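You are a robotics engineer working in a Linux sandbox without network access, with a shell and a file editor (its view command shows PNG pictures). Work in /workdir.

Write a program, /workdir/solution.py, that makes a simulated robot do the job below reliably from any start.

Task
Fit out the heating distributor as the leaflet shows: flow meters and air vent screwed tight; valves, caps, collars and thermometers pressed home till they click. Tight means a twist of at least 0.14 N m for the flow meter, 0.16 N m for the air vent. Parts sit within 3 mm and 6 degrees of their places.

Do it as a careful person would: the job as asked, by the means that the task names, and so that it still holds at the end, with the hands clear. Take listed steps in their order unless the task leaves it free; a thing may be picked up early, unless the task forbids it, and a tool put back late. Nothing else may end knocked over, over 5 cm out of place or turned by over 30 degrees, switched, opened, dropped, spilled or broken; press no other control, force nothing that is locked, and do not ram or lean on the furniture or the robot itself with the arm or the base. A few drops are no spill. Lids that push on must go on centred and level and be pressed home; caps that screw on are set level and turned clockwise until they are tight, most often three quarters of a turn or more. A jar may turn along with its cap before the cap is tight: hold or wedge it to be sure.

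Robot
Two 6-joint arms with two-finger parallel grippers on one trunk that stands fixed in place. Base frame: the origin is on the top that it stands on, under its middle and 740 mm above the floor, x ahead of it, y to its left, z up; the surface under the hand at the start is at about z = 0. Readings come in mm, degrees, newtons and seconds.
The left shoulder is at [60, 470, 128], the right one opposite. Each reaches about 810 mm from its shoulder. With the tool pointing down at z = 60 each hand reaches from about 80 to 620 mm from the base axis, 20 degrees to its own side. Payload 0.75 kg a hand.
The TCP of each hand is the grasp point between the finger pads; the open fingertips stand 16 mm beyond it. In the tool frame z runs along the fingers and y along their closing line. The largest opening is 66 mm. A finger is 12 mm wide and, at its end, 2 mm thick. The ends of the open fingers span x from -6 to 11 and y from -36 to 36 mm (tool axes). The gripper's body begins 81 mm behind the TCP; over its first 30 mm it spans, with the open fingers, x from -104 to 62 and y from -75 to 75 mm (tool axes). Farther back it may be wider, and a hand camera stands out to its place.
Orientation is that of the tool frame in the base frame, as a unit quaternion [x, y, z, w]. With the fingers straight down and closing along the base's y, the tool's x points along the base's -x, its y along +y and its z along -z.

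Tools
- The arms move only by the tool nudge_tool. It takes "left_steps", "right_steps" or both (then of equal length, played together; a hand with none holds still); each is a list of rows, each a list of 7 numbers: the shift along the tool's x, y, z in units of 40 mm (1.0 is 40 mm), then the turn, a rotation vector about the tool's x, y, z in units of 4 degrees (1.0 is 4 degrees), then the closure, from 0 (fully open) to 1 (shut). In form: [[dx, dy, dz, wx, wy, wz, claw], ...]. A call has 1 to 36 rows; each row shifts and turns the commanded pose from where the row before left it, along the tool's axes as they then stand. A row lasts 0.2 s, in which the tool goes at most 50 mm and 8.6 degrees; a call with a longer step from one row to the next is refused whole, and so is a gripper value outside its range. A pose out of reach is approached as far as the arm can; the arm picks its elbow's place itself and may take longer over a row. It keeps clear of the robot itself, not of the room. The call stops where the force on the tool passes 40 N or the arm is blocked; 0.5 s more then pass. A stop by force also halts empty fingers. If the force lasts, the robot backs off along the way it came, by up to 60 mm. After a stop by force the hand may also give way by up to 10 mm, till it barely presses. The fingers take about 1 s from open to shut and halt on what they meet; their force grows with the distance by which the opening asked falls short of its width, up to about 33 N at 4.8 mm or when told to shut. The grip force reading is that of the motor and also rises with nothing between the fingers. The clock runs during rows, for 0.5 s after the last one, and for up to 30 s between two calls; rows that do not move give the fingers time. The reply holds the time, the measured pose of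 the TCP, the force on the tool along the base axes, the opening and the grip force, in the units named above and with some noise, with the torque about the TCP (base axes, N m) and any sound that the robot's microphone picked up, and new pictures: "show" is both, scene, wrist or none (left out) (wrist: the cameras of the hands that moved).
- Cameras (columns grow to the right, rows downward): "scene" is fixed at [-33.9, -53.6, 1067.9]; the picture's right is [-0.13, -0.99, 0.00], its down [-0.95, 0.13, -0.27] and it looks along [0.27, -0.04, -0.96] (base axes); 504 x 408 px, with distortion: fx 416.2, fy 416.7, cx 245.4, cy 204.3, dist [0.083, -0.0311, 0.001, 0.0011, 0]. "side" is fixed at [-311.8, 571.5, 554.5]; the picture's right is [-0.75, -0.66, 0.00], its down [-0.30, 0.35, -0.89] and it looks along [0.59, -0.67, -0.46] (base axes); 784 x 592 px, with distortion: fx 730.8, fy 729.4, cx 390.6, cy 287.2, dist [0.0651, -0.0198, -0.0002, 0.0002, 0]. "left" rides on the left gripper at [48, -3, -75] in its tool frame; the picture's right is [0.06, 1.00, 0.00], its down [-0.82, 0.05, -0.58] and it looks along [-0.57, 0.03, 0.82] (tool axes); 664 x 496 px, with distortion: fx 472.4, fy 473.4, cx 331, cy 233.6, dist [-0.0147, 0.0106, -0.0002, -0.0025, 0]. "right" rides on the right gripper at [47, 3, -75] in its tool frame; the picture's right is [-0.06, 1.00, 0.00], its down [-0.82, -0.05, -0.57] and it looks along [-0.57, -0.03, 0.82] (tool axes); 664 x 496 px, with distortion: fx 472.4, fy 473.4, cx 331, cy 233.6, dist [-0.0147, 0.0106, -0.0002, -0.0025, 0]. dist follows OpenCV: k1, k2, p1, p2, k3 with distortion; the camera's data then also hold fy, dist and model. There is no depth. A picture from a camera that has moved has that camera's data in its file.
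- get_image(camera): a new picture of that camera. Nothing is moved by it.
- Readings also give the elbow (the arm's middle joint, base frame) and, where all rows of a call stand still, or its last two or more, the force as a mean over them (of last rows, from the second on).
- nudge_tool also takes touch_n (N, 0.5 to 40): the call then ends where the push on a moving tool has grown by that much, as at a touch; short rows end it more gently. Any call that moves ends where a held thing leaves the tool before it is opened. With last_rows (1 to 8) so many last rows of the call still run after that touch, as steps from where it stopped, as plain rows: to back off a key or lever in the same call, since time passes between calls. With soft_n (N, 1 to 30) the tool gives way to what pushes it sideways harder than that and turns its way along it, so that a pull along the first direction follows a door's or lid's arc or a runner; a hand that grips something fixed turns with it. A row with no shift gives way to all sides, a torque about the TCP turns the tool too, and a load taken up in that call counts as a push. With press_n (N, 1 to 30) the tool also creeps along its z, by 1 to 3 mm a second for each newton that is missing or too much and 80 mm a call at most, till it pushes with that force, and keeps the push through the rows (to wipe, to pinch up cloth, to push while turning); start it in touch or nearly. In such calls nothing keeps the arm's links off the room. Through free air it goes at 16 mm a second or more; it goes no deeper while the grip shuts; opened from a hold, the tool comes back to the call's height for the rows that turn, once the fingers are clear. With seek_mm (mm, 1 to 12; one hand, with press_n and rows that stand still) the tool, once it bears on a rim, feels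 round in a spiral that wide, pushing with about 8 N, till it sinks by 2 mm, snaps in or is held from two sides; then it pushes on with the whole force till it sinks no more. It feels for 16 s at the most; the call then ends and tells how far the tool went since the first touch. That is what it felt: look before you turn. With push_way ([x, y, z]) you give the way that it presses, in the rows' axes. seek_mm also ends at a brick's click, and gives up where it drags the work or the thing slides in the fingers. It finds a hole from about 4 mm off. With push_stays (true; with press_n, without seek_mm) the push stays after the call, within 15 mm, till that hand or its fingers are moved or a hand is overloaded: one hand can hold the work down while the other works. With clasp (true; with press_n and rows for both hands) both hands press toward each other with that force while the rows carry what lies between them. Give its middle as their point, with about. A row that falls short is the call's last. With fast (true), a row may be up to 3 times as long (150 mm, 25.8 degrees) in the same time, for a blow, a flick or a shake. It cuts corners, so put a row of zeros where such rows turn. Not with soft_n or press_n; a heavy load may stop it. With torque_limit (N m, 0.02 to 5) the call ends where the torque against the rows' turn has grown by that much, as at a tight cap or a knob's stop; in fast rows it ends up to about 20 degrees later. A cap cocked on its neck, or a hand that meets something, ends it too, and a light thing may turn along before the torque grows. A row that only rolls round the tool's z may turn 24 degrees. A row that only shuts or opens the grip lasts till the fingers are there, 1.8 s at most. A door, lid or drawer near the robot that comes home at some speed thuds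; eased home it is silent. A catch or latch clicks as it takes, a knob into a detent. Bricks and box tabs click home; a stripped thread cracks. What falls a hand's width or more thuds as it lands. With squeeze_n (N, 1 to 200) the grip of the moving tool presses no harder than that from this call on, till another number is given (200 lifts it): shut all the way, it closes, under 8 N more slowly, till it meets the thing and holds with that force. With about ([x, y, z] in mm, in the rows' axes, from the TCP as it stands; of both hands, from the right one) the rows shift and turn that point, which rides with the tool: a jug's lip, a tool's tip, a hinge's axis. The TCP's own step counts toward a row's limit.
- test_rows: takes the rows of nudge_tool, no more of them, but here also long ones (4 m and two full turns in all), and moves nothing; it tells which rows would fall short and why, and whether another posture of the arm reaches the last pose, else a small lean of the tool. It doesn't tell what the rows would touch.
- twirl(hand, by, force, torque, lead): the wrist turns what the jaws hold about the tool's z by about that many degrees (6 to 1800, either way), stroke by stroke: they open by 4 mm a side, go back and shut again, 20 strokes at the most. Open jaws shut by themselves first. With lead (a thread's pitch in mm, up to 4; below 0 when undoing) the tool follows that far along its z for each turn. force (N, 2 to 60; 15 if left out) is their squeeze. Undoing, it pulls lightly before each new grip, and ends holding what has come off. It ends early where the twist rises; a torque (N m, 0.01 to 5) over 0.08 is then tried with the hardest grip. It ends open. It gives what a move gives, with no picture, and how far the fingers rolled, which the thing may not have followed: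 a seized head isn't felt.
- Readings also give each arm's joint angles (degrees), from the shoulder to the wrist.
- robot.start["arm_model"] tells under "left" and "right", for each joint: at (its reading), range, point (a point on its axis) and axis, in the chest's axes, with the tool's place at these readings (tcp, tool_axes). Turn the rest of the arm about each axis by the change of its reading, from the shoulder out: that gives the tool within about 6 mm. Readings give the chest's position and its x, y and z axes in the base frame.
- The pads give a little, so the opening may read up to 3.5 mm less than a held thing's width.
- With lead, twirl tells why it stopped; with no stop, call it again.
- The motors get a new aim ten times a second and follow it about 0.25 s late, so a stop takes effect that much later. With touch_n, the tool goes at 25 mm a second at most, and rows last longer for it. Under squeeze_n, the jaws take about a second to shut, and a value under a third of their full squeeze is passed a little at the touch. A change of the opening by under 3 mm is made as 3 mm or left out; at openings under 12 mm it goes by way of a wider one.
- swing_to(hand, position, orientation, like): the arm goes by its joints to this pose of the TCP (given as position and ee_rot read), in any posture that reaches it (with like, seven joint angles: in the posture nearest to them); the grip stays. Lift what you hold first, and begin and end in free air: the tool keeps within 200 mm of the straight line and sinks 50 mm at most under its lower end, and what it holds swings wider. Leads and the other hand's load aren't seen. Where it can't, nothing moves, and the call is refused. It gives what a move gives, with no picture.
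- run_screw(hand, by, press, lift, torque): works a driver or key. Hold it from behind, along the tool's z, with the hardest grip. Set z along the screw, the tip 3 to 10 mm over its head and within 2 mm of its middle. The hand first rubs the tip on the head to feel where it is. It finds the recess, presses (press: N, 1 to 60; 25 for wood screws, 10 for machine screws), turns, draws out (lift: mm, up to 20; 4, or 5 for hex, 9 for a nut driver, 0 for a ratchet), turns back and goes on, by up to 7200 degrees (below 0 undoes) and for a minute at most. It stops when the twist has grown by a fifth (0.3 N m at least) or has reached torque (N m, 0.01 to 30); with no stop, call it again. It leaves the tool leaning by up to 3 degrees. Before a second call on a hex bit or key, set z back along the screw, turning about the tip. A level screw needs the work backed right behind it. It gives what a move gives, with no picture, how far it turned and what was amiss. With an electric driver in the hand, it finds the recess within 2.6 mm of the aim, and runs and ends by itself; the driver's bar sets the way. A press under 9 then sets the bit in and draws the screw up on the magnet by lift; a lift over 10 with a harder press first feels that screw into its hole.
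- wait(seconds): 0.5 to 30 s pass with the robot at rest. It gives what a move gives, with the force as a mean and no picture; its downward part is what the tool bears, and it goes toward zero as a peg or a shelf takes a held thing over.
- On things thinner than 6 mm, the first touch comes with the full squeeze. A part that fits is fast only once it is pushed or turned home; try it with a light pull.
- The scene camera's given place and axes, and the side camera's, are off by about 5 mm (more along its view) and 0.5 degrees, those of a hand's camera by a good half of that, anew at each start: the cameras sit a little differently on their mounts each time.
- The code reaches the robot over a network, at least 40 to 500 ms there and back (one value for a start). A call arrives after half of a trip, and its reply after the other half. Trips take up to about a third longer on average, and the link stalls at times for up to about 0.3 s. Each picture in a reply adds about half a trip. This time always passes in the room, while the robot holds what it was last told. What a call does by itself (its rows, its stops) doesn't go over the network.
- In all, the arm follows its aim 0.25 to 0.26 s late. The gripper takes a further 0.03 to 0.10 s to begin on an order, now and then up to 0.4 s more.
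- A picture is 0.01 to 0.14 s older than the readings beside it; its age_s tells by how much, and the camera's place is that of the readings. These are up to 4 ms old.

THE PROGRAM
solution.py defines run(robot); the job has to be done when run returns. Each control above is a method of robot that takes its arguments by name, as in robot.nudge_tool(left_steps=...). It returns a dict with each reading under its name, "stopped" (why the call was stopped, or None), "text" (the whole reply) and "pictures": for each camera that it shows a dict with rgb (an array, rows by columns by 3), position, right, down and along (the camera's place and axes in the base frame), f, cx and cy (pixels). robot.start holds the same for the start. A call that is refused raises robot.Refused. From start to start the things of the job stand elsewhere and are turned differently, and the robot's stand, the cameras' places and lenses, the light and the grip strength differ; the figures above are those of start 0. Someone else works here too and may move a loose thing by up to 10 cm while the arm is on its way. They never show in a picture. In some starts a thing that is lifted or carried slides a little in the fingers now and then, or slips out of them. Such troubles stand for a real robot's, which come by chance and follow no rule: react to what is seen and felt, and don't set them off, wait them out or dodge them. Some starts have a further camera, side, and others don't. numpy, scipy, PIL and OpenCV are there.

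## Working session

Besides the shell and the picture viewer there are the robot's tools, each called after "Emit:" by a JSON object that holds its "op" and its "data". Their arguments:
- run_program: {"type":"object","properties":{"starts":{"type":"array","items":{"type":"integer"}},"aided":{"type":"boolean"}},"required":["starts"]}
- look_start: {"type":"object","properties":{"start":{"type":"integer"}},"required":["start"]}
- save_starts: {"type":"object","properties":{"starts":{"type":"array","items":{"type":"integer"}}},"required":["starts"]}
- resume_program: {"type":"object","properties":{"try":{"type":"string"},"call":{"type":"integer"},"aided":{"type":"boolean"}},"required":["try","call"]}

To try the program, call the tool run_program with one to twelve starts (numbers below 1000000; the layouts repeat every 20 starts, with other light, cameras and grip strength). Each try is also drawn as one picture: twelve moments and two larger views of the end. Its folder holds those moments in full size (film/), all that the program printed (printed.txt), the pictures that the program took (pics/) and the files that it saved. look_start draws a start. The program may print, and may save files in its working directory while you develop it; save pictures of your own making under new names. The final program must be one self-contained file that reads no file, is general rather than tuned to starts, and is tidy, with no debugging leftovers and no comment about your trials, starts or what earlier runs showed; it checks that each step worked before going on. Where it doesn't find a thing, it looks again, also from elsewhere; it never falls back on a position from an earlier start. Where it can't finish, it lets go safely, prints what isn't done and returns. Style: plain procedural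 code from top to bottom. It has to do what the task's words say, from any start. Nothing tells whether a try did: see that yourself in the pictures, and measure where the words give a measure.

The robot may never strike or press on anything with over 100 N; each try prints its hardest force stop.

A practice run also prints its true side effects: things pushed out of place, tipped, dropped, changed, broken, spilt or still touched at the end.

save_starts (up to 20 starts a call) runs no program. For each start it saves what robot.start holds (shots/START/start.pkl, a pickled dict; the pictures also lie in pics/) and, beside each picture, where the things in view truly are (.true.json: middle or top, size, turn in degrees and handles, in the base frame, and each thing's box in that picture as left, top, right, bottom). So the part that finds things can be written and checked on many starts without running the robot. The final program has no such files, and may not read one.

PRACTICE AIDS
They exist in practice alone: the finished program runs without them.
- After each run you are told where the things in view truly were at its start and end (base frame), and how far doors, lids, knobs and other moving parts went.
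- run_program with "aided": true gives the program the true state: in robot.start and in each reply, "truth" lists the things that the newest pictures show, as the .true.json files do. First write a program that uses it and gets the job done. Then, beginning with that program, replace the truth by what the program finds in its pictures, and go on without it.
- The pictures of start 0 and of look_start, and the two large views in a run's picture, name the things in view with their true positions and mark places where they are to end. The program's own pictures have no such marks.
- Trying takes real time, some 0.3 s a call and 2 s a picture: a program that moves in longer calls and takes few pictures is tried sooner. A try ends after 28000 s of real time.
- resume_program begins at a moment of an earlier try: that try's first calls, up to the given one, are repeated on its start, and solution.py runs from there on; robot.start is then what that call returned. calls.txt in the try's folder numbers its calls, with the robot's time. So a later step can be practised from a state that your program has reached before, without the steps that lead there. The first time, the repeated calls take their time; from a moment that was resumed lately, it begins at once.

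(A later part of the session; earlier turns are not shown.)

```bash
cd /workdir && cat src/a_head.py src/b_geom.py src/c_shapes.py src/d_arm.py
```

```text
"""Fits out the heating distributor in the order of its leaflet.

The hand cameras find the distributor and calibrate both arms against it. Each part is then found,
picked, measured in the fingers, set into its seat, screwed or pressed home, and checked.
Lengths are in mm, forces in N, joint angles in radians and other angles in degrees.
"""
from itertools import product
from types import SimpleNamespace as Record

import cv2
import numpy as np
from scipy.optimize import least_squares
from scipy.spatial import ConvexHull
from scipy.spatial.transform import Rotation

UP = np.array([0.0, 0.0, 1.0])
RANDOM = np.random.default_rng(0)


class Setback(Exception):
    """A step did not go as planned."""


# ---------------------------------------------------------------- poses

def pose(position=(0, 0, 0), turn=(0, 0, 0)):
    """A 4 x 4 pose from a position and a rotation vector."""
    T = np.eye(4)
    T[:3, :3] = cv2.Rodrigues(np.radians(turn, dtype=float))[0]
    T[:3, 3] = position
    return T


def inverse(T):
    out = np.eye(4)
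    out[:3, :3] = T[:3, :3].T
    out[:3, 3] = -T[:3, :3].T @ T[:3, 3]
    return out


def apply(T, points):
    return np.asarray(points) @ T[:3, :3].T + T[:3, 3]


def raised(T, height):
    return pose((0, 0, height)) @ T


def along(T, distance):
    """The pose T shifted along its own z."""
    return T @ pose((0, 0, distance))


def difference(A, B):
    """The shift and the turn, in the outer frame's axes, that lead from pose A to pose B."""
    return np.r_[B[:3, 3] - A[:3, 3], Rotation.from_matrix(B[:3, :3] @ A[:3, :3].T).as_rotvec(degrees=True)]


def moved(T, by):
    """The pose T shifted by by[:3] and turned about its own origin by by[3:], in the outer frame's axes."""
    out = pose(turn=by[3:]) @ T
    out[:3, 3] = T[:3, 3] + by[:3]
    return out


def length(v):
    return np.linalg.norm(v, axis=-1)


def unit(v):
    return v / np.maximum(length(v), 1e-9)[..., None]


def angle_between(a, b):
    return np.degrees(np.arccos(np.clip(a @ b, -1, 1)))


def bearing(v):
    return np.degrees(np.arctan2(v[1], v[0]))


def leaning(position, yaw, tilt):
    """A pose whose z leans from the vertical by tilt toward the direction yaw."""
    return pose(position, (0, 0, yaw)) @ pose(turn=(0, tilt, 0))


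def hand_pose(position, yaw, tilt=0):
    """Fingers down and the camera looking toward yaw; a positive tilt lowers the camera's side."""
    return leaning(position, yaw, 180 - tilt)


def ramp(value, low, high):
    return np.clip((value - low) / (high - low), 0, 1)


# ---------------------------------------------------------------- shapes

PLAIN, BRASS, RED, BLUE, BLACK, WHITE = range(6)


def shape(name, solids, rings, lines=(), marks=()):
    """Solids are upright cylinders (x, y, bottom, top, radius, colour) and marks are flat ones that only
    give a colour. Rings (x, y, z, radius) and lines (two points each) are the edges seen in pictures."""
    solids = np.array(solids, float).reshape(-1, 6)
    return Record(name=name, solids=solids, rings=np.array(rings, float).reshape(-1, 4),
                  lines=np.array(lines, float).reshape(-1, 2, 3),
                  painted=np.vstack([solids, np.reshape(marks, (-1, 6))]))


def turned(name, solids, rings, marks=(), grip=(0, 0)):
    """A shape that is round about its z. It is given from its foot up, and its origin is its middle.
    The fingers take it between the two heights of grip."""
    half = solids[-1][1] / 2
    solids, marks = ([(0, 0, low - half, high - half, *rest) for low, high, *rest in rows] for rows in (solids, marks))
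    made = shape(name, solids, [(0, 0, z - half, radius) for z, radius in rings], marks=marks)
    made.half, made.width, made.grip = half, 2 * made.solids[:, 4].max(), np.subtract(grip, half)
    made.bare, made.nest = made, None
    return made


def thermometer(name, colour):
    return turned(name, [(0, 21.6, 3.7, PLAIN), (21.6, 31.6, 17.9, colour), (31.6, 33, 14, WHITE)],
                  [(0, 3.7), (21.6, 17.9), (31.6, 17.9), (33, 14)], grip=(21.6, 31.6))


def nest(height, radius, bore):
    return turned("nest", [(0, height, radius, BLACK)], [(0, radius), (height, radius), (height, bore)],
                  [(height, height + 0.1, bore, PLAIN)])


def nested(part, ring, lift):
    """A part as it stands in its nest, with its foot that far over the tray."""
    down = ring.half - part.half - lift
    made = shape(part.name, np.vstack([ring.solids + (0, 0, down, down, 0, 0), part.solids]),
                 np.vstack([ring.rings[:2] + (0, 0, down, 0), part.rings]))
    made.half, made.bare, made.nest = part.half + lift, part, ring
    return made


FLOW_METER = turned("flow meter", [(0, 10, 7.85, BRASS), (10, 22, 13.4, BLACK), (22, 62, 7.5, PLAIN)],
                    [(0, 6.85), (1, 7.85), (10, 7.85), (10, 13.4), (22, 13.4), (22, 7.5), (33, 7.5), (39, 7.5),
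                     (45, 7.5), (51, 7.5), (57, 7.5), (62, 7.2)], grip=(10, 22))
AIR_VENT = turned("air vent", [(0, 10, 5.7, BRASS), (10, 20, 9.5, BRASS), (20, 50, 14.9, BRASS), (50, 53, 13, BRASS),
                               (53, 61, 4.45, BLACK)],
                  [(0, 5.7), (20, 14.9), (50, 14.9), (53, 13), (53, 4.45), (61, 4.45)], grip=(27, 50))
COLLAR = turned("collar", [(0, 12, 16.9, RED)], [(0, 16.75), (0, 14), (12, 16.9), (12, 8.1)],
                [(12, 12.1, 8.1, PLAIN), (-0.1, 0, 8.1, PLAIN)], grip=(0.5, 12))
VALVE = turned("valve insert", [(0, 18, 8.85, BRASS), (18, 28, 11.45, BRASS), (28, 34, 1.95, PLAIN)],
               [(0, 7.7), (5.2, 8.85), (6.7, 8.85), (11.2, 8.85), (12.7, 8.85), (18, 11.45), (28, 11.45), (34, 1.95)],
               grip=(18, 28))
CAP = turned("cap", [(0, 24.7, 16.2, BLUE), (24.7, 27, 14, BLUE)], [(0, 16.2), (0, 13.4), (24.7, 16), (27, 14)],
             grip=(5, 24.7))
RED_THERMOMETER = thermometer("red thermometer", RED)
BLUE_THERMOMETER = thermometer("blue thermometer", BLUE)
METER_NEST, VENT_NEST = nest(12, 12.7, 9.2), nest(12, 11, 7.5)
VALVE_NEST, STEM_NEST = nest(8, 13.7, 10.3), nest(22, 8.3, 5)

# The ways in which things rest on a tray: shape, tilt, height of the middle, the colour that gives them away,
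# and how far the match has to exceed that of a more usual way.
RESTS = [(nested(FLOW_METER, METER_NEST, 2), 0, 33, BLACK, 0), (FLOW_METER, 99, 12, BRASS, 0), (FLOW_METER, 87, 15, BRASS, 0),
         (nested(AIR_VENT, VENT_NEST, 2), 0, 33, BRASS, 0), (AIR_VENT, 90, 15, BRASS, 0.05),
         (nested(VALVE, VALVE_NEST, 0), 0, 17.5, BRASS, 0), (VALVE, 81, 12, BRASS, 0), (VALVE, 0, 17, BRASS, 0.05),
         (VALVE, 150, 16, BRASS, 0.1), (METER_NEST, 0, 6, BLACK, 0), (VALVE_NEST, 0, 4, BLACK, 0),
         (COLLAR, 0, 6, RED, 0), (COLLAR, 90, 17, RED, 0.1), (COLLAR, 180, 6, RED, 0.08),
         (CAP, 0, 13.5, BLUE, 0), (CAP, 90, 16, BLUE, 0.05), (CAP, 180, 13.5, BLUE, 0.08)]
for dial, tint in ((RED_THERMOMETER, RED), (BLUE_THERMOMETER, BLUE)):
    RESTS += [(nested(dial, STEM_NEST, 2), 0, 19, tint, 0), (dial, 56, 12, tint, 0.05), (dial, 90, 18, tint, 0.05),
              (dial, 180, 16.5, tint, 0.1)]

TRAY_FLOOR = 4
BAR_TOP = 73
MIDDLE = 85                 # height of the distributor's origin, which lies between its middle sockets
FLOW_BAR, RETURN_BAR = 40, -40
CIRCUITS, WELL_END, VENT_END = (56, 0, -56), 112, -112


def distributor():
    solids, rings, lines, marks = [], [], [], []
    sockets = [(FLOW_BAR, y, 8.5, [(84, 13.45)]) for y in CIRCUITS]
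    sockets += [(RETURN_BAR, y, 9.35, [(85.2, 15.9), (90, 13)]) for y in CIRCUITS]
    sockets += [(x, WELL_END, 4.25, [(94, 8.95)]) for x in (FLOW_BAR, RETURN_BAR)]
    sockets += [(FLOW_BAR, VENT_END, 6.4, [(84, 10.9)])]
    for x, y, bore, steps in sockets:
        low = BAR_TOP - MIDDLE
        rings.append((x, y, low, steps[0][1]))
        for top, radius in steps:
            solids.append((x, y, low, top - MIDDLE, radius, BRASS))
            low = top - MIDDLE
            rings.append((x, y, low, radius))
        rings.append((x, y, low, bore))
        marks.append((x, y, low, low + 0.1, bore, PLAIN))
    for x, colour in ((FLOW_BAR, RED), (RETURN_BAR, BLUE)):
        z = BAR_TOP - MIDDLE
        corners = [(x - 8.95, 73.5, z), (x + 8.95, 73.5, z), (x + 8.95, 99.5, z), (x - 8.95, 99.5, z)]
        lines += list(zip(corners, corners[1:] + corners[:1]))
        marks += [(x, y, z, z + 0.1, 8.7, colour) for y in (82.4, 90.6)]
    return shape("distributor", solids, rings, lines, marks)


DISTRIBUTOR = distributor()

# The hand in the tool frame. A finger is given by sections: z, x from and to, y from and to beyond half the gap.
FINGER = np.array([(17, -1.3, 10.2, 0, 2.2), (0, -8, 13, 1, 9.5), (-31, -20.5, 22, 4, 24.5),
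                   (-48, -27, 32, 5, 29), (-72, -20, 23, 7, 28)])
FINGER_EDGES = np.array([[(10.2, 0, 17), (-1.3, 0, 17)], [(-1.3, 0, 17), (-18.4, 4.6, -30)],
                         [(9.9, 5.8, 9), (15.9, 17.9, -20)]])
PALM = np.array([[(-34, -76, -105), (32, 76, -72)], [(32, -14, -112), (62, 14, -67)],
                 [(-115, -24, -145), (-30, 24, -94)], [(-38, -38, -235), (38, 38, -105)]])
WIDEST = 66


def both_sides(points, gap):
    """Points on one finger, placed on both fingers at that opening."""
    points = points + (0, gap / 2, 0)
    return np.concatenate([points, points * (1, -1, 1)])


def thing(kind, at):
    return Record(shape=kind, pose=at, seat=None)


# ---------------------------------------------------------------- arms

AXES = np.degrees([(0, 0, 1), (0, 1, 0), (0, 1, 0), (0, 0, 1), (0, 1, 0), (0, 0, 1)])
FRICTION = np.radians([0.17, 0.05, 0.05, 0.1, 0.2, 0.1])     # lag of each joint behind its command
SOFTNESS = np.radians([0, 0.125, 0.08, 0.1, 0.1, 0])         # further lag for each N m of gravity
LOWEST = np.radians([-150, -80, 16, -140, 14, -165])
HIGHEST = np.radians([150, 75, 158, 140, 120, 165])


def make_arm(robot, side):
    model = robot.start["arm_model"][side]
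    shoulder, elbow, wrist = np.array(model["point"])[[1, 3, 5]]
    links = [0, length(elbow - shoulder), length(wrist - elbow), 0, length(model["tcp"] - wrist), 0]
    arm = Record(side=side, shoulder=shoulder + robot.start["chest position"], links=links,
                 errors=np.zeros(19), sense=np.zeros(6), claw=0.0, held=None)
    read(arm, robot.start)
    arm.aim = arm.q + lead(arm, arm.q)
    picture = robot.start["pictures"][side]
    lens = pose(picture["position"])
    lens[:3, :3] = Rotation.from_matrix(np.transpose([picture[k] for k in ("right", "down", "along")])).as_matrix()
    arm.drawn_mount = inverse(frames(arm, arm.q)[-1]) @ lens
    return arm


def frames(arm, q):
    """The pose at each joint, from the waist out; the last one is the tool's."""
    T, out = pose(arm.shoulder), []
    for angle, axis, link in zip(q, AXES, arm.links):
        T = T @ pose(turn=axis * angle)
        out.append(T)
        T = T.copy()
        T[:3, 3] += link * T[:3, 2]
    return out


def joints(arm, T):
    """The joint angles that give the tool this pose; a pose out of reach gives a straight elbow."""
    _, upper, fore, _, hand, _ = arm.links
    wrist = T[:3, 3] - hand * T[:3, 2] - arm.shoulder
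    span = length(wrist)
    waist = np.arctan2(wrist[1], wrist[0])
    bend = np.arccos(np.clip((span ** 2 - upper ** 2 - fore ** 2) / (2 * upper * fore), -1, 1))
    lean = np.arccos(wrist[2] / span) - np.arctan2(fore * np.sin(bend), upper + fore * np.cos(bend))
    R = leaning((0, 0, 0), np.degrees(waist), np.degrees(lean + bend))[:3, :3].T @ T[:3, :3]
    return np.array([waist, lean, bend, np.arctan2(R[1, 2], R[0, 2]), np.arccos(np.clip(R[2, 2], -1, 1)),
                     np.arctan2(R[2, 1], -R[2, 0])])


def within_limits(q):
    return bool(np.all((q > LOWEST) & (q < HIGHEST)))


def gravity(arm, q):
    """The torque of the arm's weight on each joint (N m)."""
    links = np.array(frames(arm, q))
    axes = links[np.arange(6), :3, AXES.argmax(1)]
    masses = ((1.0, links[4, :3, 3]), (0.9, along(links[5], -90)[:3, 3]))
    return sum(-9.81e-3 * mass * np.cross(axes, place - links[:, :3, 3])[:, 2] for mass, place in masses)


def lead(arm, q):
    """How far the command has to lie ahead of joints that last moved in the sense arm.sense."""
    load = SOFTNESS * gravity(arm, q)
    return arm.sense * (FRICTION + np.abs(load)) - load


def misreading(arm, q):
    """True joint angles less those that are read: a fixed part, and a part that grows with the load."""
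    return np.radians(arm.errors[:6] + np.r_[0, arm.errors[6:10], 0] * gravity(arm, q))


def tool(arm, q=None):
    """Where the tool truly is at these joint readings."""
    q = arm.q if q is None else q
    return pose(arm.errors[10:13]) @ frames(arm, q + misreading(arm, q))[-1]


def mount(arm):
    """The hand camera's pose in the tool frame."""
    return moved(arm.drawn_mount, arm.errors[13:19])


def readings_for(arm, T):
    """The joint readings at which the tool truly has this pose."""
    q = joints(arm, pose(-arm.errors[10:13]) @ T)
    return q - misreading(arm, q - misreading(arm, q))


def read(arm, reply):
    T = pose(reply[arm.side + "_position"])
    T[:3, :3] = Rotation.from_quat(reply[arm.side + "_ee_rot"]).as_matrix()
    arm.q, arm.gap = joints(arm, T), reply[arm.side + "_finger_gap"]
    arm.force = np.array(reply.get(arm.side + "_mean force", reply[arm.side + "_contact_force"]))


def send(robot, arm, steps, **options):
    """Play steps (shift and turn along the tool's axes) with the present closure."""
    rows = [[*map(float, np.divide(step, (40, 40, 40, 4, 4, 4))), arm.claw] for step in steps]
    reply = robot.nudge_tool(**{arm.side + "_steps": rows}, **options)
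    read(arm, reply)
    return reply


def follow(robot, arm, path, free=True, **options):
    """Lead the joints through these readings. After a move in free air the lag is known anew."""
    steps, before, command = [], arm.q, frames(arm, arm.aim)[-1]
    for q in path:
        arm.sense = np.where(np.abs(q - before) > 1e-5, np.sign(q - before), arm.sense)
        before, arm.aim = q, q + lead(arm, q)
        following = frames(arm, arm.aim)[-1]
        steps.append(difference(np.eye(4), inverse(command) @ following))
        command = following
    for first in range(0, len(steps), 36):
        reply = send(robot, arm, steps[first:first + 36], **options)
        if reply["stopped"]:
            arm.sense = np.zeros(6)
            break
    if free or reply["stopped"]:
        arm.aim = arm.q + lead(arm, arm.q)
    return reply


def joint_line(arm, start, end, pace=26):
    """Evenly turning joints, eased at both ends, with the tool going at most pace mm a row."""
    poses = [frames(arm, q)[-1] for q in np.linspace(start, end, 7)]
    steps = np.array([difference(A, B) for A, B in zip(poses, poses[1:])])
    rows = 6 * max(length(steps[:, :3]).max() / pace, length(steps[:, 3:]).max() / 6.5)
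    count = int(np.ceil(rows)) + 2
    speeds = np.minimum(1, (np.minimum(np.arange(count), np.arange(count)[::-1]) + 1) / 3)
    return list(start + (np.cumsum(speeds) / speeds.sum())[:, None] * (end - start))


def straight_line(arm, start, end, pace):
    """The joint readings that take the tool straight from one pose to another."""
    step = difference(start, end)
    count = max(1, int(np.ceil(max(length(step[:3]) / pace, length(step[3:]) / 4))))
    return [readings_for(arm, moved(start, step * (k + 1) / count)) for k in range(count)]


def unhindered(reply):
    if reply["stopped"]:
        raise Setback("the arm was stopped: " + reply["stopped"])


def glide(robot, arm, goal, pace=10, **options):
    unhindered(follow(robot, arm, straight_line(arm, tool(arm), goal, pace), **options))


def settle(robot, arm, goal, onward, tolerance=0.4):
    """Come to rest at a pose with each joint's friction taken up in the sense of the move that follows."""
    q = readings_for(arm, goal)
    sense = np.where(readings_for(arm, onward) >= q, 1, -1)
    for _ in range(4):
        run_up = sense * np.radians([0.3, 0.3, 0.4, 0.6, 0.6, 0.6])
        back = q - run_up
        unhindered(follow(robot, arm, joint_line(arm, arm.q, back, 10) + [back, q - run_up / 2, q - run_up / 4, q, q]))
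        if length(difference(tool(arm), goal)[:3]) < tolerance:
            return


def set_gap(robot, arm, gap, **options):
    arm.claw = float(np.clip(1 - gap / WIDEST, 0, 1))
    return send(robot, arm, np.zeros((2, 6)), **options)
```

```bash
cd /workdir && cat src/e_vision.py src/f_room.py
```

```text
# ---------------------------------------------------------------- pictures

FAINT_EDGE = 0.1


def look(robot, arm):
    """A picture from the hand's camera, with the posture at which it was taken."""
    reply = send(robot, arm, np.zeros((2, 6)), show="wrist")
    return make_view(arm, reply["pictures"][arm.side])


def make_view(arm, picture):
    K = np.array([[picture["f"], 0, picture["cx"]], [0, picture.get("fy", picture["f"]), picture["cy"]], [0, 0, 1]])
    lens = np.array(picture.get("dist", np.zeros(5)), float)
    rgb = blurred(cv2.undistort(np.ascontiguousarray(picture["rgb"]), K, lens).astype(np.float32), 0.7) + 14
    opponents = np.float32([(0.33, 0.33, 0.33), (0.65, 0.65, -1.3), (1.3, -1.3, 0)])
    dx, dy = (cv2.Sobel(rgb, cv2.CV_32F, *order, scale=0.25) / blurred(rgb, 5) @ opponents.T for order in ((1, 0), (0, 1)))
    doubled = np.dstack([(dx * dx - dy * dy).sum(2), (2 * dx * dy).sum(2)])      # each edge's direction, as twice its angle
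    light = np.log(rgb).mean(2)
    return Record(arm=arm, q=arm.q, gap=arm.gap, K=K, light=light, dx=dx, dy=dy, colours=colour_maps(rgb, light),
                  grain=doubled / (length(doubled)[..., None] + FAINT_EDGE ** 2))


def blurred(image, sigma):
    return cv2.GaussianBlur(image, (0, 0), sigma)


def colour_maps(rgb, light):
    """For each colour, how surely each pixel has it."""
    r, g, b = np.moveaxis(np.log(rgb), 2, 0)
    usual = np.percentile(light, 70)
    colours = np.zeros((6,) + light.shape, np.float32)
    colours[BRASS] = ramp(2 * g - r - b, 0.22, 0.42) * ramp(r - b, 0.3, 0.5)
    colours[RED] = ramp(r - g, 0.5, 0.8)
    colours[BLUE] = ramp(b - r, 0.5, 0.75)
    grey = 1 - colours.max(0)
    colours[BLACK] = grey * ramp(usual - light, 0.4, 0.6)
    colours[WHITE] = grey * ramp(light - usual, 0.05, 0.25) * ramp(np.abs(r - b), 0.4, 0.25)
    return colours


def camera(view):
    return tool(view.arm, view.q) @ mount(view.arm)


def project(view, eye, points):
    local = (points - eye[:3, 3]) @ eye[:3, :3]
    return local[..., :2] / np.maximum(local[..., 2:], 1) * view.K[[0, 1], [0, 1]] + view.K[:2, 2]


def sample(image, pixels):
    """The image at these pixels, and zero beyond its border."""
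    flat = pixels.reshape(-1, 2).astype(np.float32)
    padded = np.vstack([flat, np.zeros((512 - len(flat) % 512, 2), np.float32)]).reshape(-1, 512, 2)
    values = cv2.remap(image, padded, None, cv2.INTER_LINEAR)
    return values.reshape(-1, *image.shape[2:])[:len(flat)].reshape(pixels.shape[:-1] + image.shape[2:])


def entries(solids, source, targets, inset=0.0):
    """At what share of the way from the source to each target each solid is entered (inf if it is missed)."""
    way = (targets - source)[:, None] + 1e-9
    offset = source[:2] - solids[:, :2]
    a, b = (way[..., :2] ** 2).sum(-1), (offset * way[..., :2]).sum(-1)
    root = np.sqrt(np.maximum(b * b - a * ((offset ** 2).sum(-1) - (solids[:, 4] - inset) ** 2), 0))
    ends = (solids[:, 2] + inset - source[2]) / way[..., 2], (solids[:, 3] - inset - source[2]) / way[..., 2]
    enter = np.maximum((-b - root) / a, np.minimum(*ends))
    return np.where((np.minimum((-b + root) / a, np.maximum(*ends)) > enter) & (enter > 0), enter, np.inf)


def finger_faces():
    corners = [(x, y, z) for z, x0, x1, y0, y1 in FINGER[:4] for x in (x0, x1) for y in (y0, y1)]
    return ConvexHull(corners).equations


FINGER_FACES = finger_faces()


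def in_sight(view, eye, points, things):
    """Which points lie in the picture and behind neither a finger nor one of the things."""
    pixels = project(view, eye, points)
    seen = np.all((pixels > 6) & (pixels < np.subtract(view.light.shape[::-1], 7)), axis=1)
    for other in things:
        inward = inverse(other.pose)
        shares = entries(other.shape.solids, apply(inward, eye[:3, 3]), apply(inward, points), 0.3)
        seen &= shares.min(1, initial=np.inf) > 1
    to_tool = mount(view.arm) @ inverse(eye)
    for flip in ((1, 1, 1), (1, -1, 1)):
        source, targets = (apply(to_tool, p) * flip - (0, view.gap / 2, 0) for p in (eye[:3, 3], points))
        outside = FINGER_FACES[:, :3] @ source + FINGER_FACES[:, 3] - 0.8
        rate = (targets - source) @ FINGER_FACES[:, :3].T + 1e-9
        crossing = -outside / rate
        seen &= np.where(rate < 0, crossing, 0).max(1) > np.minimum(np.where(rate > 0, crossing, 1).min(1), 1)
    return seen


def outline(item, eye):
    """Points on a thing's edges and on its contour as seen from the eye, and the edges' directions there."""
    source = apply(inverse(item.pose), eye[:3, 3])
    points, ways, lines = [], [], list(item.shape.lines)
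    for x, y, z, radius in item.shape.rings:
        angles = np.linspace(0, 2 * np.pi, int(8 + 2.5 * radius), endpoint=False)
        points.append(np.c_[x + radius * np.cos(angles), y + radius * np.sin(angles), np.full_like(angles, z)])
        ways.append(np.c_[-np.sin(angles), np.cos(angles), 0 * angles])
    for x, y, low, high, radius, _ in item.shape.solids:
        away = source[:2] - (x, y)
        if length(away) > radius and high - low > 3:
            for angle in np.arctan2(away[1], away[0]) + np.arccos(radius / length(away)) * np.array([1, -1]):
                lines.append([(x + radius * np.cos(angle), y + radius * np.sin(angle), z) for z in (low, high)])
    for start, end in np.array(lines).reshape(-1, 2, 3):
        points.append(np.linspace(start, end, int(length(end - start) / 2) + 3)[1:-1])
        ways.append(np.tile(unit(end - start), (len(points[-1]), 1)))
    return apply(item.pose, np.vstack(points)), np.vstack(ways) @ item.pose[:3, :3].T


def visible_edges(view, eye, things, others):
    """The visible edge points of the things, and the edges' normals in the picture."""
    points, ways = map(np.vstack, zip(*(outline(item, eye) for item in things)))
    seen = in_sight(view, eye, points, things + others)
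    return points[seen], normals(view, eye, points[seen], ways[seen])


def normals(view, eye, points, ways):
    return unit(project(view, eye, points + 0.1 * ways) - project(view, eye, points))[:, ::-1] * (1, -1)


def patches(view, eye, item, others):
    """Points that show each of a thing's colours, and points just beside it that should not, with weights."""
    inward, painted = inverse(item.pose), item.shape.painted
    source = apply(inward, eye[:3, 3])
    sizes = painted[:, 4] * (2 * painted[:, 4] + painted[:, 3] - painted[:, 2])
    chosen = painted[RANDOM.choice(len(painted), 500, p=sizes / sizes.sum())]
    angles, radii = RANDOM.uniform(0, 2 * np.pi, 500), (chosen[:, 4] + 6) * np.sqrt(RANDOM.random(500))
    targets = np.c_[chosen[:, 0] + radii * np.cos(angles), chosen[:, 1] + radii * np.sin(angles),
                    RANDOM.uniform(chosen[:, 2] - 6, chosen[:, 3] + 6)]
    shares = entries(painted, source, targets)
    hit = np.isfinite(shares.min(1))
    points = apply(item.pose, source + np.where(hit, shares.min(1), 1)[:, None] * (targets - source))
    shown = np.where(hit, painted[shares.argmin(1), 5], PLAIN).astype(int)
    seen = in_sight(view, eye, points, others)
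    weights = np.zeros((500, 6), np.float32)
    for colour in set(shown[seen]) - {PLAIN}:
        inside, beside = seen & (shown == colour), seen & ~hit
        share = np.sqrt(inside.sum())
        weights[inside, colour] = share / inside.sum()
        weights[beside, colour] = -0.7 * share / max(beside.sum(), 1)
    used = weights.any(1)
    return points[used], weights[used] / max(weights[weights > 0].sum(), 1e-6)


def displaced(points, centre, changes):
    """The points under each of many changes of pose about a centre."""
    turns = Rotation.from_rotvec(changes[:, 3:], degrees=True).as_matrix()
    return (points - centre) @ turns.transpose(0, 2, 1) + (centre + changes[:, None, :3])


def colour_match(view, eye, points, weights):
    pixels = project(view, eye, points)
    return sum(sample(view.colours[colour], pixels) @ weights[:, colour]
               for colour in np.flatnonzero(weights.any(0))) + np.zeros(points.shape[:-2])


def hunt(views, item, others, spread, rounds=7):
    """Move a thing to where colours and edges fit best nearby. The spread is a 6 x 6 root of its covariance."""
    scope = spread
    for blur in np.geomspace(4, 1.5, rounds):
        changes = np.vstack([np.zeros(6), RANDOM.normal(size=(300, 6)) @ scope.T])
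        scores = np.zeros(len(changes))
        for view in views:
            eye, centre = camera(view), item.pose[:3, 3]
            points, weights = patches(view, eye, item, others)
            scores += colour_match(view, eye, displaced(points, centre, changes), weights)
            points, across = (part[::2] for part in visible_edges(view, eye, [item], others))
            doubled = np.c_[across[:, 0] ** 2 - across[:, 1] ** 2, 2 * across[:, 0] * across[:, 1]]
            found = sample(blurred(view.grain, blur), project(view, eye, displaced(points, centre, changes)))
            scores += blur / 2 * (found * doubled).sum((1, 2)) / (len(points) + 10)
        best = changes[np.argsort(-scores)[:20]]
        item.pose = moved(item.pose, best[:10].mean(0))
        scope = np.linalg.cholesky(0.7 * np.cov(best.T) + 0.25 * scope @ scope.T + 1e-6 * np.eye(6))


def nearest_edges(view, pixels, across, reach):
    """How far along each normal the nearest plain edge lies, and how much that is worth."""
    steps = np.arange(-int(2.5 * reach) - 2, int(2.5 * reach) + 3)
    beside = np.array([-1.5, 0, 1.5])[:, None, None, None] * (across[:, ::-1] * (1, -1))[:, None]
    lines = pixels[:, None] + steps[:, None] * across[:, None] + beside
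    slope = length(sample(view.dx, lines).mean(0) * across[:, None, :1] + sample(view.dy, lines).mean(0) * across[:, None, 1:])
    before, here, after = slope[:, :-2], slope[:, 1:-1], slope[:, 2:]
    worth = (here >= before) * (here > after) * here ** 2 / (here ** 2 + FAINT_EDGE ** 2) * (0.7 + 0.3 * here / (here + 0.3))
    best = np.arange(len(pixels)), (worth * np.exp(-steps[1:-1] ** 2 / (2 * reach ** 2))).argmax(1)
    peak = np.clip(0.5 * (before - after)[best] / np.minimum((before - 2 * here + after)[best], -1e-6), -1, 1)
    offsets = steps[1:-1][best[1]] + peak
    return offsets, worth[best] / (1 + (offsets / (0.6 * reach)) ** 2)


def snap(views, edges, start, spread, reach=3.0):
    """Refine a pose on the edges that edges(view, eye, pose) gives. The answer holds the pose, how well
    the edges fit (0 to 1), how many were in sight, and what the pictures tell about the pose."""
    at, prior = start, np.linalg.inv(spread @ spread.T)
    eyes = [camera(view) for view in views]
    for width in np.geomspace(reach, 1.5, 8):
        information, pull, worths = np.zeros((6, 6)), np.zeros(6), []
        for view, eye in zip(views, eyes):
            points, across = edges(view, eye, at)
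            pixels = project(view, eye, points)
            offsets, worth = nearest_edges(view, pixels, across, width)
            rates = ((project(view, eye, displaced(points, at[:3, 3], np.eye(6) * 0.01)) - pixels) * across).sum(2) * 100
            information += (rates * worth) @ rates.T / 4
            pull += (rates * worth) @ offsets / 4
            worths += list(worth)
        at = moved(at, np.linalg.solve(information + prior, pull - prior @ difference(start, at)))
    return Record(pose=at, quality=np.sum(worths) / (len(worths) + 3), count=len(worths), information=information)


def fit(views, things, others, spread, reach=3.0):
    """Refine the pose of the first of some things that move as one."""
    places = [(item.shape, inverse(things[0].pose) @ item.pose) for item in things]

    def edges(view, eye, at):
        return visible_edges(view, eye, [thing(kind, at @ place) for kind, place in places], others)

    return snap(views, edges, things[0].pose, spread, reach)


def spread_of(shift, turn, axes=np.eye(4)):
    """Standard deviations along and about the axes of a pose, as a root of their covariance."""
    return np.kron(np.eye(2), axes[:3, :3]) * np.r_[np.broadcast_to(shift, 3), np.broadcast_to(turn, 3)]


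# ---------------------------------------------------------------- keeping clear

# Boxes (low and high corner) that the hands stay out of: round the robot's trunk, behind the trays, and the bars.
ROOM = np.array([[(-200, -70, 0), (70, 70, 900)], [(475, -900, 0), (900, 900, 420)]])
BARS = np.array([[(-60, -156, -90), (60, 156, BAR_TOP - MIDDLE)], [(-80, -100, -90), (80, 100, 6 - MIDDLE)]])
WALL_CORNER = np.array([(435, -900, 0), (900, -445, 900)])       # its y is reckoned from the distributor
ARM_BASE = shape("arm base", [(0, 0, -128, 90, 115, PLAIN)], [])


def finger_points():
    heights = np.r_[17, 14, 10:-73:-6]
    x0, x1, y0, y1 = (np.interp(-heights, -FINGER[:, 0], column) for column in FINGER.T[1:])
    return np.vstack([np.c_[x0 + share * (x1 - x0), y, heights] for share in np.linspace(0, 1, 4) for y in (y0, y1)])


def palm_points():
    points = []
    for low, high in PALM:
        grid = np.array(list(product(*(np.linspace(a, b, int((b - a) / 13) + 2) for a, b in zip(low, high)))))
        points.append(grid[np.any((grid == low) | (grid == high), axis=1)])
    return np.vstack(points)


FINGER_POINTS, PALM_POINTS = finger_points(), palm_points()


def rim_points(item):
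    angles = np.linspace(0, 2 * np.pi, 10, endpoint=False)
    return apply(item.pose, [(x + radius * np.cos(a), y + radius * np.sin(a), z)
                             for x, y, low, high, radius, _ in item.shape.solids for z in (low, high) for a in angles])


def outside_by(excess):
    return length(np.maximum(excess, 0)) + np.minimum(excess.max(-1), 0)


def box_distance(boxes, points):
    return outside_by(np.maximum(boxes[:, 0] - points[:, None], points[:, None] - boxes[:, 1])).min(1)


def thing_distance(item, points):
    local, solids = apply(inverse(item.pose), points)[:, None], item.shape.solids
    sideways = length(local[..., :2] - solids[:, :2]) - solids[:, 4]
    lengthways = np.maximum(solids[:, 2] - local[..., 2], local[..., 2] - solids[:, 3])
    return outside_by(np.stack([sideways, lengthways], -1)).min(1)


def distance_to_room(world, points, spared=(), floor=TRAY_FLOOR):
    """How far each point is from the nearest obstacle; small things count only nearby."""
    wall = WALL_CORNER + (0, world.distributor.pose[1, 3], 0)
    gaps = np.minimum(points[:, 2] - floor, box_distance(np.vstack([ROOM, [wall]]), points))
    for arm in world.arms:
        gaps = np.minimum(gaps, thing_distance(thing(ARM_BASE, pose(arm.shoulder)), points))
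    low = np.flatnonzero(points[:, 2] < 125)
    if len(low):
        bars = box_distance(BARS, apply(inverse(world.distributor.pose), points[low]))
        gaps[low] = np.minimum(gaps[low], np.minimum(bars, thing_distance(world.distributor, points[low])))
    for item in world.things:
        near = np.flatnonzero(length(points - item.pose[:3, 3]) < item.shape.half + 45)
        if len(near) and not any(item is other for other in spared):
            gaps[near] = np.minimum(gaps[near], thing_distance(item, points[near]))
    return gaps


def clearance(world, hand, gap, held=None, spared=(), floor=TRAY_FLOOR):
    """The room to spare round the hand and what it holds. Points far from the fingertips need more of it."""
    points = np.vstack([both_sides(FINGER_POINTS, gap), PALM_POINTS] + ([rim_points(held)] if held else []))
    return (distance_to_room(world, apply(hand, points), spared, floor) - 0.04 * np.maximum(-points[:, 2], 0)).min()


def route(world, arm, start, end):
    """A free way by the joints, with the arm lifted and drawn in as much as it needs, or None."""
    def room(q):
        return clearance(world, tool(arm, q), arm.gap, arm.held)

    def is_open(first, last, needed):
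        return all(room(q) >= needed for q in joint_line(arm, first, last, 14)[1:-1])

    def detours(q):
        needed = min(room(q) - 2, 12)
        lifts = [q + np.radians([0, -back, bend, 0, 0, 0]) for back, bend in ((7, 0), (15, 0), (28, 8), (45, 25), (60, 45))]
        return [(q, needed)] + [(lift, 12) for lift in lifts if lift[1] > LOWEST[1] and lift[2] < HIGHEST[2]]

    ups, downs = detours(start), detours(end)
    for i, k in sorted(product(range(len(ups)), range(len(downs))), key=sum):
        legs = [(start, ups[i][0], ups[0][1])] * (i > 0) + [(ups[i][0], downs[k][0], min(ups[i][1], downs[k][1]))]
        legs += [(downs[k][0], end, downs[0][1])] * (k > 0)
        if all(is_open(*leg) for leg in legs):
            return [q for first, last, _ in legs for q in joint_line(arm, first, last)]
    return None


def travel(robot, world, arm, goal):
    path = route(world, arm, arm.q, readings_for(arm, goal))
    if path is None:
        raise Setback("no free way")
    unhindered(follow(robot, arm, path))


def strain(arm, hand):
    """How awkward a pose is for the arm: near its full reach, its wrist nearly straight, or far wound up."""
    q = joints(arm, hand)
    if not within_limits(q):
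        return np.inf
    _, _, bend, roll, pitch, twist = np.degrees(q)
    return 6 * ramp(-bend, -55, -15) ** 2 + 3 * ramp(-pitch, -35, -14) ** 2 + (roll / 150) ** 2 + (twist / 170) ** 4


def looking_at(point, distance, yaw, tilt):
    """The hand's pose from which a point shows just beyond the open fingertips."""
    return hand_pose(point, yaw, tilt) @ pose(-np.array((48, 0, -75)) - distance * np.array((-0.47, 0, 0.88)))


def view_from(robot, world, arm, point, distance, turn=0, tilt=0, margin=15):
    """Look at a point, as nearly as is safe with this tilt and this turn from the arm's own direction."""
    outward = bearing(point - arm.shoulder)
    offers = [(looking_at(point, distance + back, outward + turn + more_turn, tilt + more_tilt),
               (more_turn / 40) ** 2 + (more_tilt / 15) ** 2 + back / 20)
              for back, more_turn, more_tilt in product((0, 30, 70), range(-160, 181, 20), range(-30, 31, 10))]
    for cost, hand in sorted(((cost + strain(arm, hand), hand) for hand, cost in offers), key=lambda offer: offer[0]):
        if np.isfinite(cost) and clearance(world, hand, arm.gap, arm.held) > margin:
            path = route(world, arm, arm.q, readings_for(arm, hand))
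            if path is not None:
                unhindered(follow(robot, arm, path))
                return look(robot, arm)
    raise Setback("no place to look from")


def park(robot, world, arm):
    travel(robot, world, arm, hand_pose(arm.shoulder + (230, 0, 110), 0))
```

```bash
cd /workdir && cat src/g_calib.py src/h_survey.py src/i_plan.py
```

```text
# ---------------------------------------------------------------- calibration

# What is to be expected of an arm's errors: joints, their give under load, the arm's base, the camera's mount.
USUAL_ERRORS = np.r_[[3] * 6, 0.1, 0.2, 0.4, 0.4, [1.5] * 3, [3] * 3, [0.3] * 3]


def sight_fingers(view):
    """Where the open fingers are before the camera. They are darker than what lies behind them."""
    model = thing(shape("fingers", [], [], both_sides(FINGER_EDGES, view.gap)), tool(view.arm, view.q))
    eye, light = camera(view), blurred(view.light, 2.5)
    points, ways = outline(model, eye)
    across = normals(view, eye, points, ways)
    middles = apply(model.pose, both_sides(np.array([(3, 8, -8)]), view.gap))
    inward = project(view, eye, np.repeat(middles, len(points) // 2, axis=0)) - project(view, eye, points)
    across *= 3 * np.sign((across * inward).sum(1))[:, None]
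    shifts = np.mgrid[-8:8.1:0.8, -6:6.1:0.8, -10:10.1:1.25].reshape(3, -1).T @ model.pose[:3, :3].T
    pixels = project(view, eye, points + shifts[:, None])
    contrast = np.tanh(3 * (sample(light, pixels - across) - sample(light, pixels + across))).mean(1)

    def edges(view, eye, at):
        points, ways = outline(thing(model.shape, at), eye)
        return points, normals(view, eye, points, ways)

    return snap([view], edges, pose(shifts[contrast.argmax()]) @ model.pose, spread_of(3, 0.2), 4)


def search_distributor(view):
    """The best fit of the distributor anywhere before the robot."""
    eye, fits = camera(view), []
    model = thing(DISTRIBUTOR, pose((300, 0, MIDDLE)))
    changes = np.array([(x, y, z, 0, 0, yaw) for x, y, z, yaw in
                        product(range(-90, 91, 5), range(-130, 131, 5), (-16, 0, 16), range(-12, 13, 4))], float)
    points, weights = patches(Record(**{**vars(view), "gap": 1e3}), eye, model, [])
    hazy = Record(K=view.K, colours=[blurred(layer, 4) for layer in view.colours])
    scores = np.concatenate([colour_match(hazy, eye, displaced(points, model.pose[:3, 3], batch), weights)
                             for batch in np.array_split(changes, 20)])
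    for _ in range(4):
        best = changes[scores.argmax()]
        scores[length(changes[:, :2] - best[:2]) < 25] = -np.inf
        fits.append(sight_distributor(view, moved(model.pose, best), spread_of((4, 4, 10), 3)))
    return max(fits, key=lambda found: found.quality)


def sight_distributor(view, guess, spread):
    model = thing(DISTRIBUTOR, guess)
    hunt([view], model, [], spread, 9)
    return fit([view], [model], [], spread_of(20, 10), 4)


def keep_sighting(world, view, found, of_fingers=False):
    """Keep a pose as the camera saw it, with the weights that it deserves."""
    slack = np.diag([0.1] * 3 + [0.3] * 3 if of_fingers else [0.35] * 3 + [0.1] * 3) ** 2
    covariance = np.linalg.inv(found.information + 1e-6 * np.eye(6)) + slack
    world.sightings.append(Record(arm=view.arm, q=view.q, seen=inverse(camera(view)) @ found.pose, of_fingers=of_fingers,
                                  weights=np.linalg.inv(np.linalg.cholesky(covariance))))


def calibrate(world):
    """Find the arms' errors and the distributor's place that agree best with all sightings."""
    def adopt(values):
        world.arms[0].errors, world.arms[1].errors, (x, y, z, yaw) = np.split(values, (19, 38))
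        world.distributor.pose = pose((x, y, z), (0, 0, yaw))

    def misfit(values):
        adopt(values)
        rows = [values[:38] / np.tile(USUAL_ERRORS, 2), (values[38:] - (300, 0, MIDDLE, 0)) / (50, 80, 0.5, 8)]
        for sighting in world.sightings:
            hand = tool(sighting.arm, sighting.q)
            expected = hand if sighting.of_fingers else world.distributor.pose
            rows.append(sighting.weights @ difference(expected, hand @ mount(sighting.arm) @ sighting.seen))
        return np.concatenate(rows)

    at = world.distributor.pose
    start = np.r_[world.arms[0].errors, world.arms[1].errors, at[:3, 3], bearing(at[:3, 0])]
    answer = least_squares(misfit, start, loss="soft_l1", f_scale=2.5, x_scale="jac", ftol=1e-4)
    adopt(answer.x)
    return answer


# ---------------------------------------------------------------- finding the parts

NUDGES = np.array([(x, y, 0, 0, 0, 0) for x, y in product(range(-12, 13, 3), repeat=2)], float)


def point_below(view, eye, pixel, height):
    ray = eye[:3, :3] @ np.linalg.solve(view.K, [*pixel, 1])
    return eye[:3, 3] + ray * (height - eye[2, 3]) / min(ray[2], -1e-6)


def paint(mask, view, eye, points, value, border=0):
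    """Fill the outline of some points in a mask."""
    if ((points - eye[:3, 3]) @ eye[:3, 2]).min() > 5:
        hull = cv2.convexHull(project(view, eye, points).round().astype(np.int32))
        cv2.fillConvexPoly(mask, hull, value)
        cv2.polylines(mask, [hull], True, value, 2 * border + 1)


def rule_out(mask, view, eye, item):
    border = int(2.5 * view.K[0, 0] / length(item.pose[:3, 3] - eye[:3, 3])) + 1
    for rim in np.split(rim_points(item), len(item.shape.solids)):
        paint(mask, view, eye, rim, 0, border)


def open_ground(world, view, eye):
    """A mask of the pixels that show the table or a tray."""
    mask = np.zeros(view.light.shape, np.uint8)
    for x, y in product(range(100, 440, 70), range(-630, 630, 70)):
        paint(mask, view, eye, np.array(list(product((x, x + 70), (y, y + 70), (20,)))), 1)
    for side in (-1, 1):
        for y in np.arange(-156, 156, 39):
            corners = product((side * 20, side * 60), (y, y + 39), (-MIDDLE, 10))
            paint(mask, view, eye, apply(world.distributor.pose, list(corners)), 0, 2)
    for finger in np.split(both_sides(FINGER_POINTS[FINGER_POINTS[:, 2] > -40], view.gap), 2):
        paint(mask, view, eye, apply(tool(view.arm, view.q), finger), 0, 4)
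    return mask


def best_nudge(view, eye, item, others, nudges):
    """How well a thing's colours show, at best, when it is shifted a little; and the pose for that."""
    points, weights = patches(view, eye, item, others)
    scores = colour_match(view, eye, displaced(points, item.pose[:3, 3], nudges), weights)
    return scores.max(), moved(item.pose, nudges[scores.argmax()])


def share_in_sight(view, eye, item, others):
    return in_sight(view, eye, rim_points(item), others).mean()


def neighbours(world, item):
    return [other for other in world.things if other is not item and length(other.pose[:3, 3] - item.pose[:3, 3]) < 90]


def resting_spread(item, sideways):
    """How far a resting thing may be from where it is thought to be."""
    upright = abs(item.pose[2, 2]) > 0.99
    return spread_of((sideways, sideways, 0.7 if upright else 1.2), 0.5 if upright else (3, 3, 8))


def identify(world, view, eye, pixel, colour):
    """The thing that best explains a spot of colour, or None."""
    guesses = []
    for kind, tilt, height, _, rarity in (rest for rest in RESTS if rest[3] == colour):
        tinted = kind.solids[kind.solids[:, 5] == colour]
        anchor = (0, 0, np.average(tinted[:, 2:4].mean(1), weights=(tinted[:, 3] - tinted[:, 2]) * tinted[:, 4]))
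        tries = []
        for yaw in range(0, 360, 20) if tilt % 180 else (0,):
            at = leaning((0, 0, TRAY_FLOOR + height), yaw, tilt)
            at[:2, 3] = (point_below(view, eye, pixel, apply(at, anchor)[2]) - apply(at, anchor))[:2]
            tries.append(best_nudge(view, eye, thing(kind, at), [], NUDGES))
        tries.sort(key=lambda each: -each[0])
        other_way = [each for each in tries if each[1][:3, 2] @ tries[0][1][:3, 2] < 0.5]
        guesses += [(score - rarity, rarity, thing(kind, at)) for score, at in tries[:1] + other_way[:1]]
    guesses.sort(key=lambda guess: -guess[0])
    found = []
    for score, rarity, item in guesses[:5]:
        if score > max(0.35, guesses[0][0] - 0.25):
            others = neighbours(world, item)
            spread = resting_spread(item, 2)
            hunt([view], item, others, spread, 5)
            result = fit([view], [item], others, spread)
            item.pose, item.quality = result.pose, result.quality
            item.colour = best_nudge(view, eye, item, others, NUDGES / 12)[0]
            if item.quality > 0.3 and item.colour > 0.45 and share_in_sight(view, eye, item, others) > 0.6:
                found.append((item.quality + 0.6 * item.colour - rarity, item))
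    return max(found, key=lambda each: each[0])[1] if found else None


def survey(world, view):
    """Bring the list of loose things up to date with what a picture shows."""
    eye = camera(view)
    for item in [item for item in world.things if not item.seat and item.shape.name != "nest"]:
        others = neighbours(world, item)
        if share_in_sight(view, eye, item, others) > 0.7 and best_nudge(view, eye, item, others, NUDGES / 4)[0] < 0.35:
            forget(world, item)
    mask = open_ground(world, view, eye)
    for item in world.things:
        rule_out(mask, view, eye, item)
    scale = view.K[0, 0] / max(eye[2, 3] - 20, 100)
    for colour in (RED, BLUE, BRASS, BLACK):
        spots = blurred(view.colours[colour] * mask, 3 * scale) * mask
        while spots.max() > 0.45:
            pixel = cv2.minMaxLoc(spots)[3]
            item = identify(world, view, eye, pixel, colour)
            cv2.circle(spots, pixel, int(14 * scale), 0, -1)
            if item:
                for other in neighbours(world, item):
                    if not other.seat and thing_distance(other, item.pose[None, :3, 3])[0] < 0:
                        forget(world, other)
                world.things.append(item)
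                rule_out(mask, view, eye, item)
                spots *= mask


def forget(world, item):
    """Take a thing off the list; its nest stays."""
    world.things = [other for other in world.things if other is not item]
    if item.shape.nest:
        world.things.append(thing(item.shape.nest, pose((*item.pose[:2, 3], TRAY_FLOOR + item.shape.nest.half))))


# ---------------------------------------------------------------- seats and grasps

PAD = np.array([4.0, 0, 9.0])        # the middle of the finger pads, in the tool frame
TIPS = FINGER_POINTS[FINGER_POINTS[:, 2] > -10]


def seat(kind, x, y, mouth, home, twist=None):
    """A part's place on the distributor: its foot enters at the height mouth and ends at home."""
    return Record(shape=kind, x=x, y=y, mouth=mouth, home=home, twist=twist, part=None, done=False)


def leaflet():
    """The seats, step by step as the leaflet numbers them."""
    return [[seat(FLOW_METER, FLOW_BAR, y, 84, 74, 0.14) for y in CIRCUITS],
            [seat(AIR_VENT, FLOW_BAR, VENT_END, 84, 74, 0.16)],
            [seat(COLLAR, FLOW_BAR, y, 136, 86) for y in CIRCUITS],
            [seat(VALVE, RETURN_BAR, y, 90, 72) for y in CIRCUITS[::-1]],
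            [seat(CAP, RETURN_BAR, y, 106, 85.2) for y in CIRCUITS[::-1]],
            [seat(RED_THERMOMETER, FLOW_BAR, WELL_END, 94, 72.4), seat(BLUE_THERMOMETER, RETURN_BAR, WELL_END, 94, 72.4)]]


def seated(world, place, foot, spin=0):
    """The pose of a part over its seat, with its foot at that height."""
    return world.distributor.pose @ pose((place.x, place.y, foot + place.shape.half - MIDDLE), (0, 0, spin))


def grasp(kind, lean):
    """The hand in a part's frame, leaning by that much from the part's axis."""
    hand = hand_pose((0, 0, 0), 0, lean) @ pose(-PAD)
    if abs(lean) > 70:
        return raised(hand, kind.grip.mean())
    return raised(hand, kind.grip[0] + 1 - apply(hand, TIPS)[:, 2].min())


def cheapest(offers, room, enough=4.0):
    """Of offers (cost first), the one that is cheapest once a lack of room is counted in; or None."""
    best = None
    for offer in sorted((offer for offer in offers if np.isfinite(offer[0])), key=lambda offer: offer[0]):
        if best and offer[0] >= best[0]:
            break
        spare = room(*offer[1:])
        cost = offer[0] + 4 * (1 - min(spare, enough) / enough) ** 2
        if spare > 0 and (best is None or cost < best[0]):
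            best = (cost, *offer[1:])
    return best


def side_room(world, hand, gap, held=None, spared=()):
    """Like clearance, but the fingertips may come close to the tray."""
    above_tray = apply(hand, both_sides(TIPS, gap))[:, 2].min() - TRAY_FLOOR - 0.8
    return clearance(world, hand, gap, held, spared, floor=TRAY_FLOOR - 4) if above_tray > 0 else above_tray


def plan_setting(world, arm, place, in_hand):
    """The turn at which a part, held as in_hand, is best set into its seat: (cost, spin) or None."""
    held = thing(place.shape, in_hand)

    def hand(foot, spin):
        return seated(world, place, foot, spin) @ inverse(in_hand)

    def room(spin):
        return min(clearance(world, hand(place.mouth + 12, spin), place.shape.width, held) - 2,
                   *(clearance(world, hand(foot, spin), place.shape.width + 9) for foot in (place.mouth, deepest)))

    deepest = max(place.home, place.mouth - 20)
    return cheapest([(strain(arm, hand(place.mouth + 12, spin)) + 0.1 * strain(arm, hand(deepest, spin)), spin)
                     for spin in range(0, 360, 10)], room)


def grasps_of(world, arm, item, leans):
    """Ways to take a thing: (cost, hand pose, opening), for each lean that has one."""
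    kind, axis = item.shape.bare, item.pose[:3, 2]
    upright = abs(axis[2]) > 0.97
    frame = leaning(item.pose[:3, 3], bearing(axis), angle_between(axis, UP))

    def room(hand, gap):
        return min(side_room(world, along(hand, -back), gap, spared=[item]) + back / 10 for back in (0, 12, 30))

    ways = {}
    for lean in leans:
        offers = []
        for spin in range(0, 360, 15) if upright else (0, 180, 12, -12, 168, 192):
            hand = frame @ pose(turn=(0, 0, spin)) @ grasp(kind, lean)
            if hand[2, 2] < -0.6:
                askew = 0 if upright or spin % 180 == 0 else 1.5
                lift = max(0, TRAY_FLOOR + 1.3 - apply(hand, both_sides(TIPS, kind.width + 14))[:, 2].min())
                cost = strain(arm, hand) + askew + (lift / 3) ** 2 if lift < 5 else np.inf
                offers += [(cost + tight, raised(hand, lift), kind.width + spare) for spare, tight in ((14, 0), (7, 1))]
        ways[lean] = cheapest(offers, room)
    return {lean: way for lean, way in ways.items() if way}


def plan_move(world, item, place):
    """How best to bring a loose part to its seat in one go, or None."""
    best = None
    for arm, lean in product(world.arms, sorted(range(-70, 71, 5), key=abs)):
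        slant = (lean / 35) ** 2
        if best and slant > best.cost:
            continue
        taking = grasps_of(world, arm, item, [lean]).get(lean)
        setting = taking and plan_setting(world, arm, place, inverse(grasp(place.shape, lean)))
        if setting and (best is None or slant + taking[0] + setting[0] < best.cost):
            best = Record(cost=slant + taking[0] + setting[0], arm=arm, lean=lean, hand=taking[1], gap=taking[2], spin=setting[1])
    return best
```

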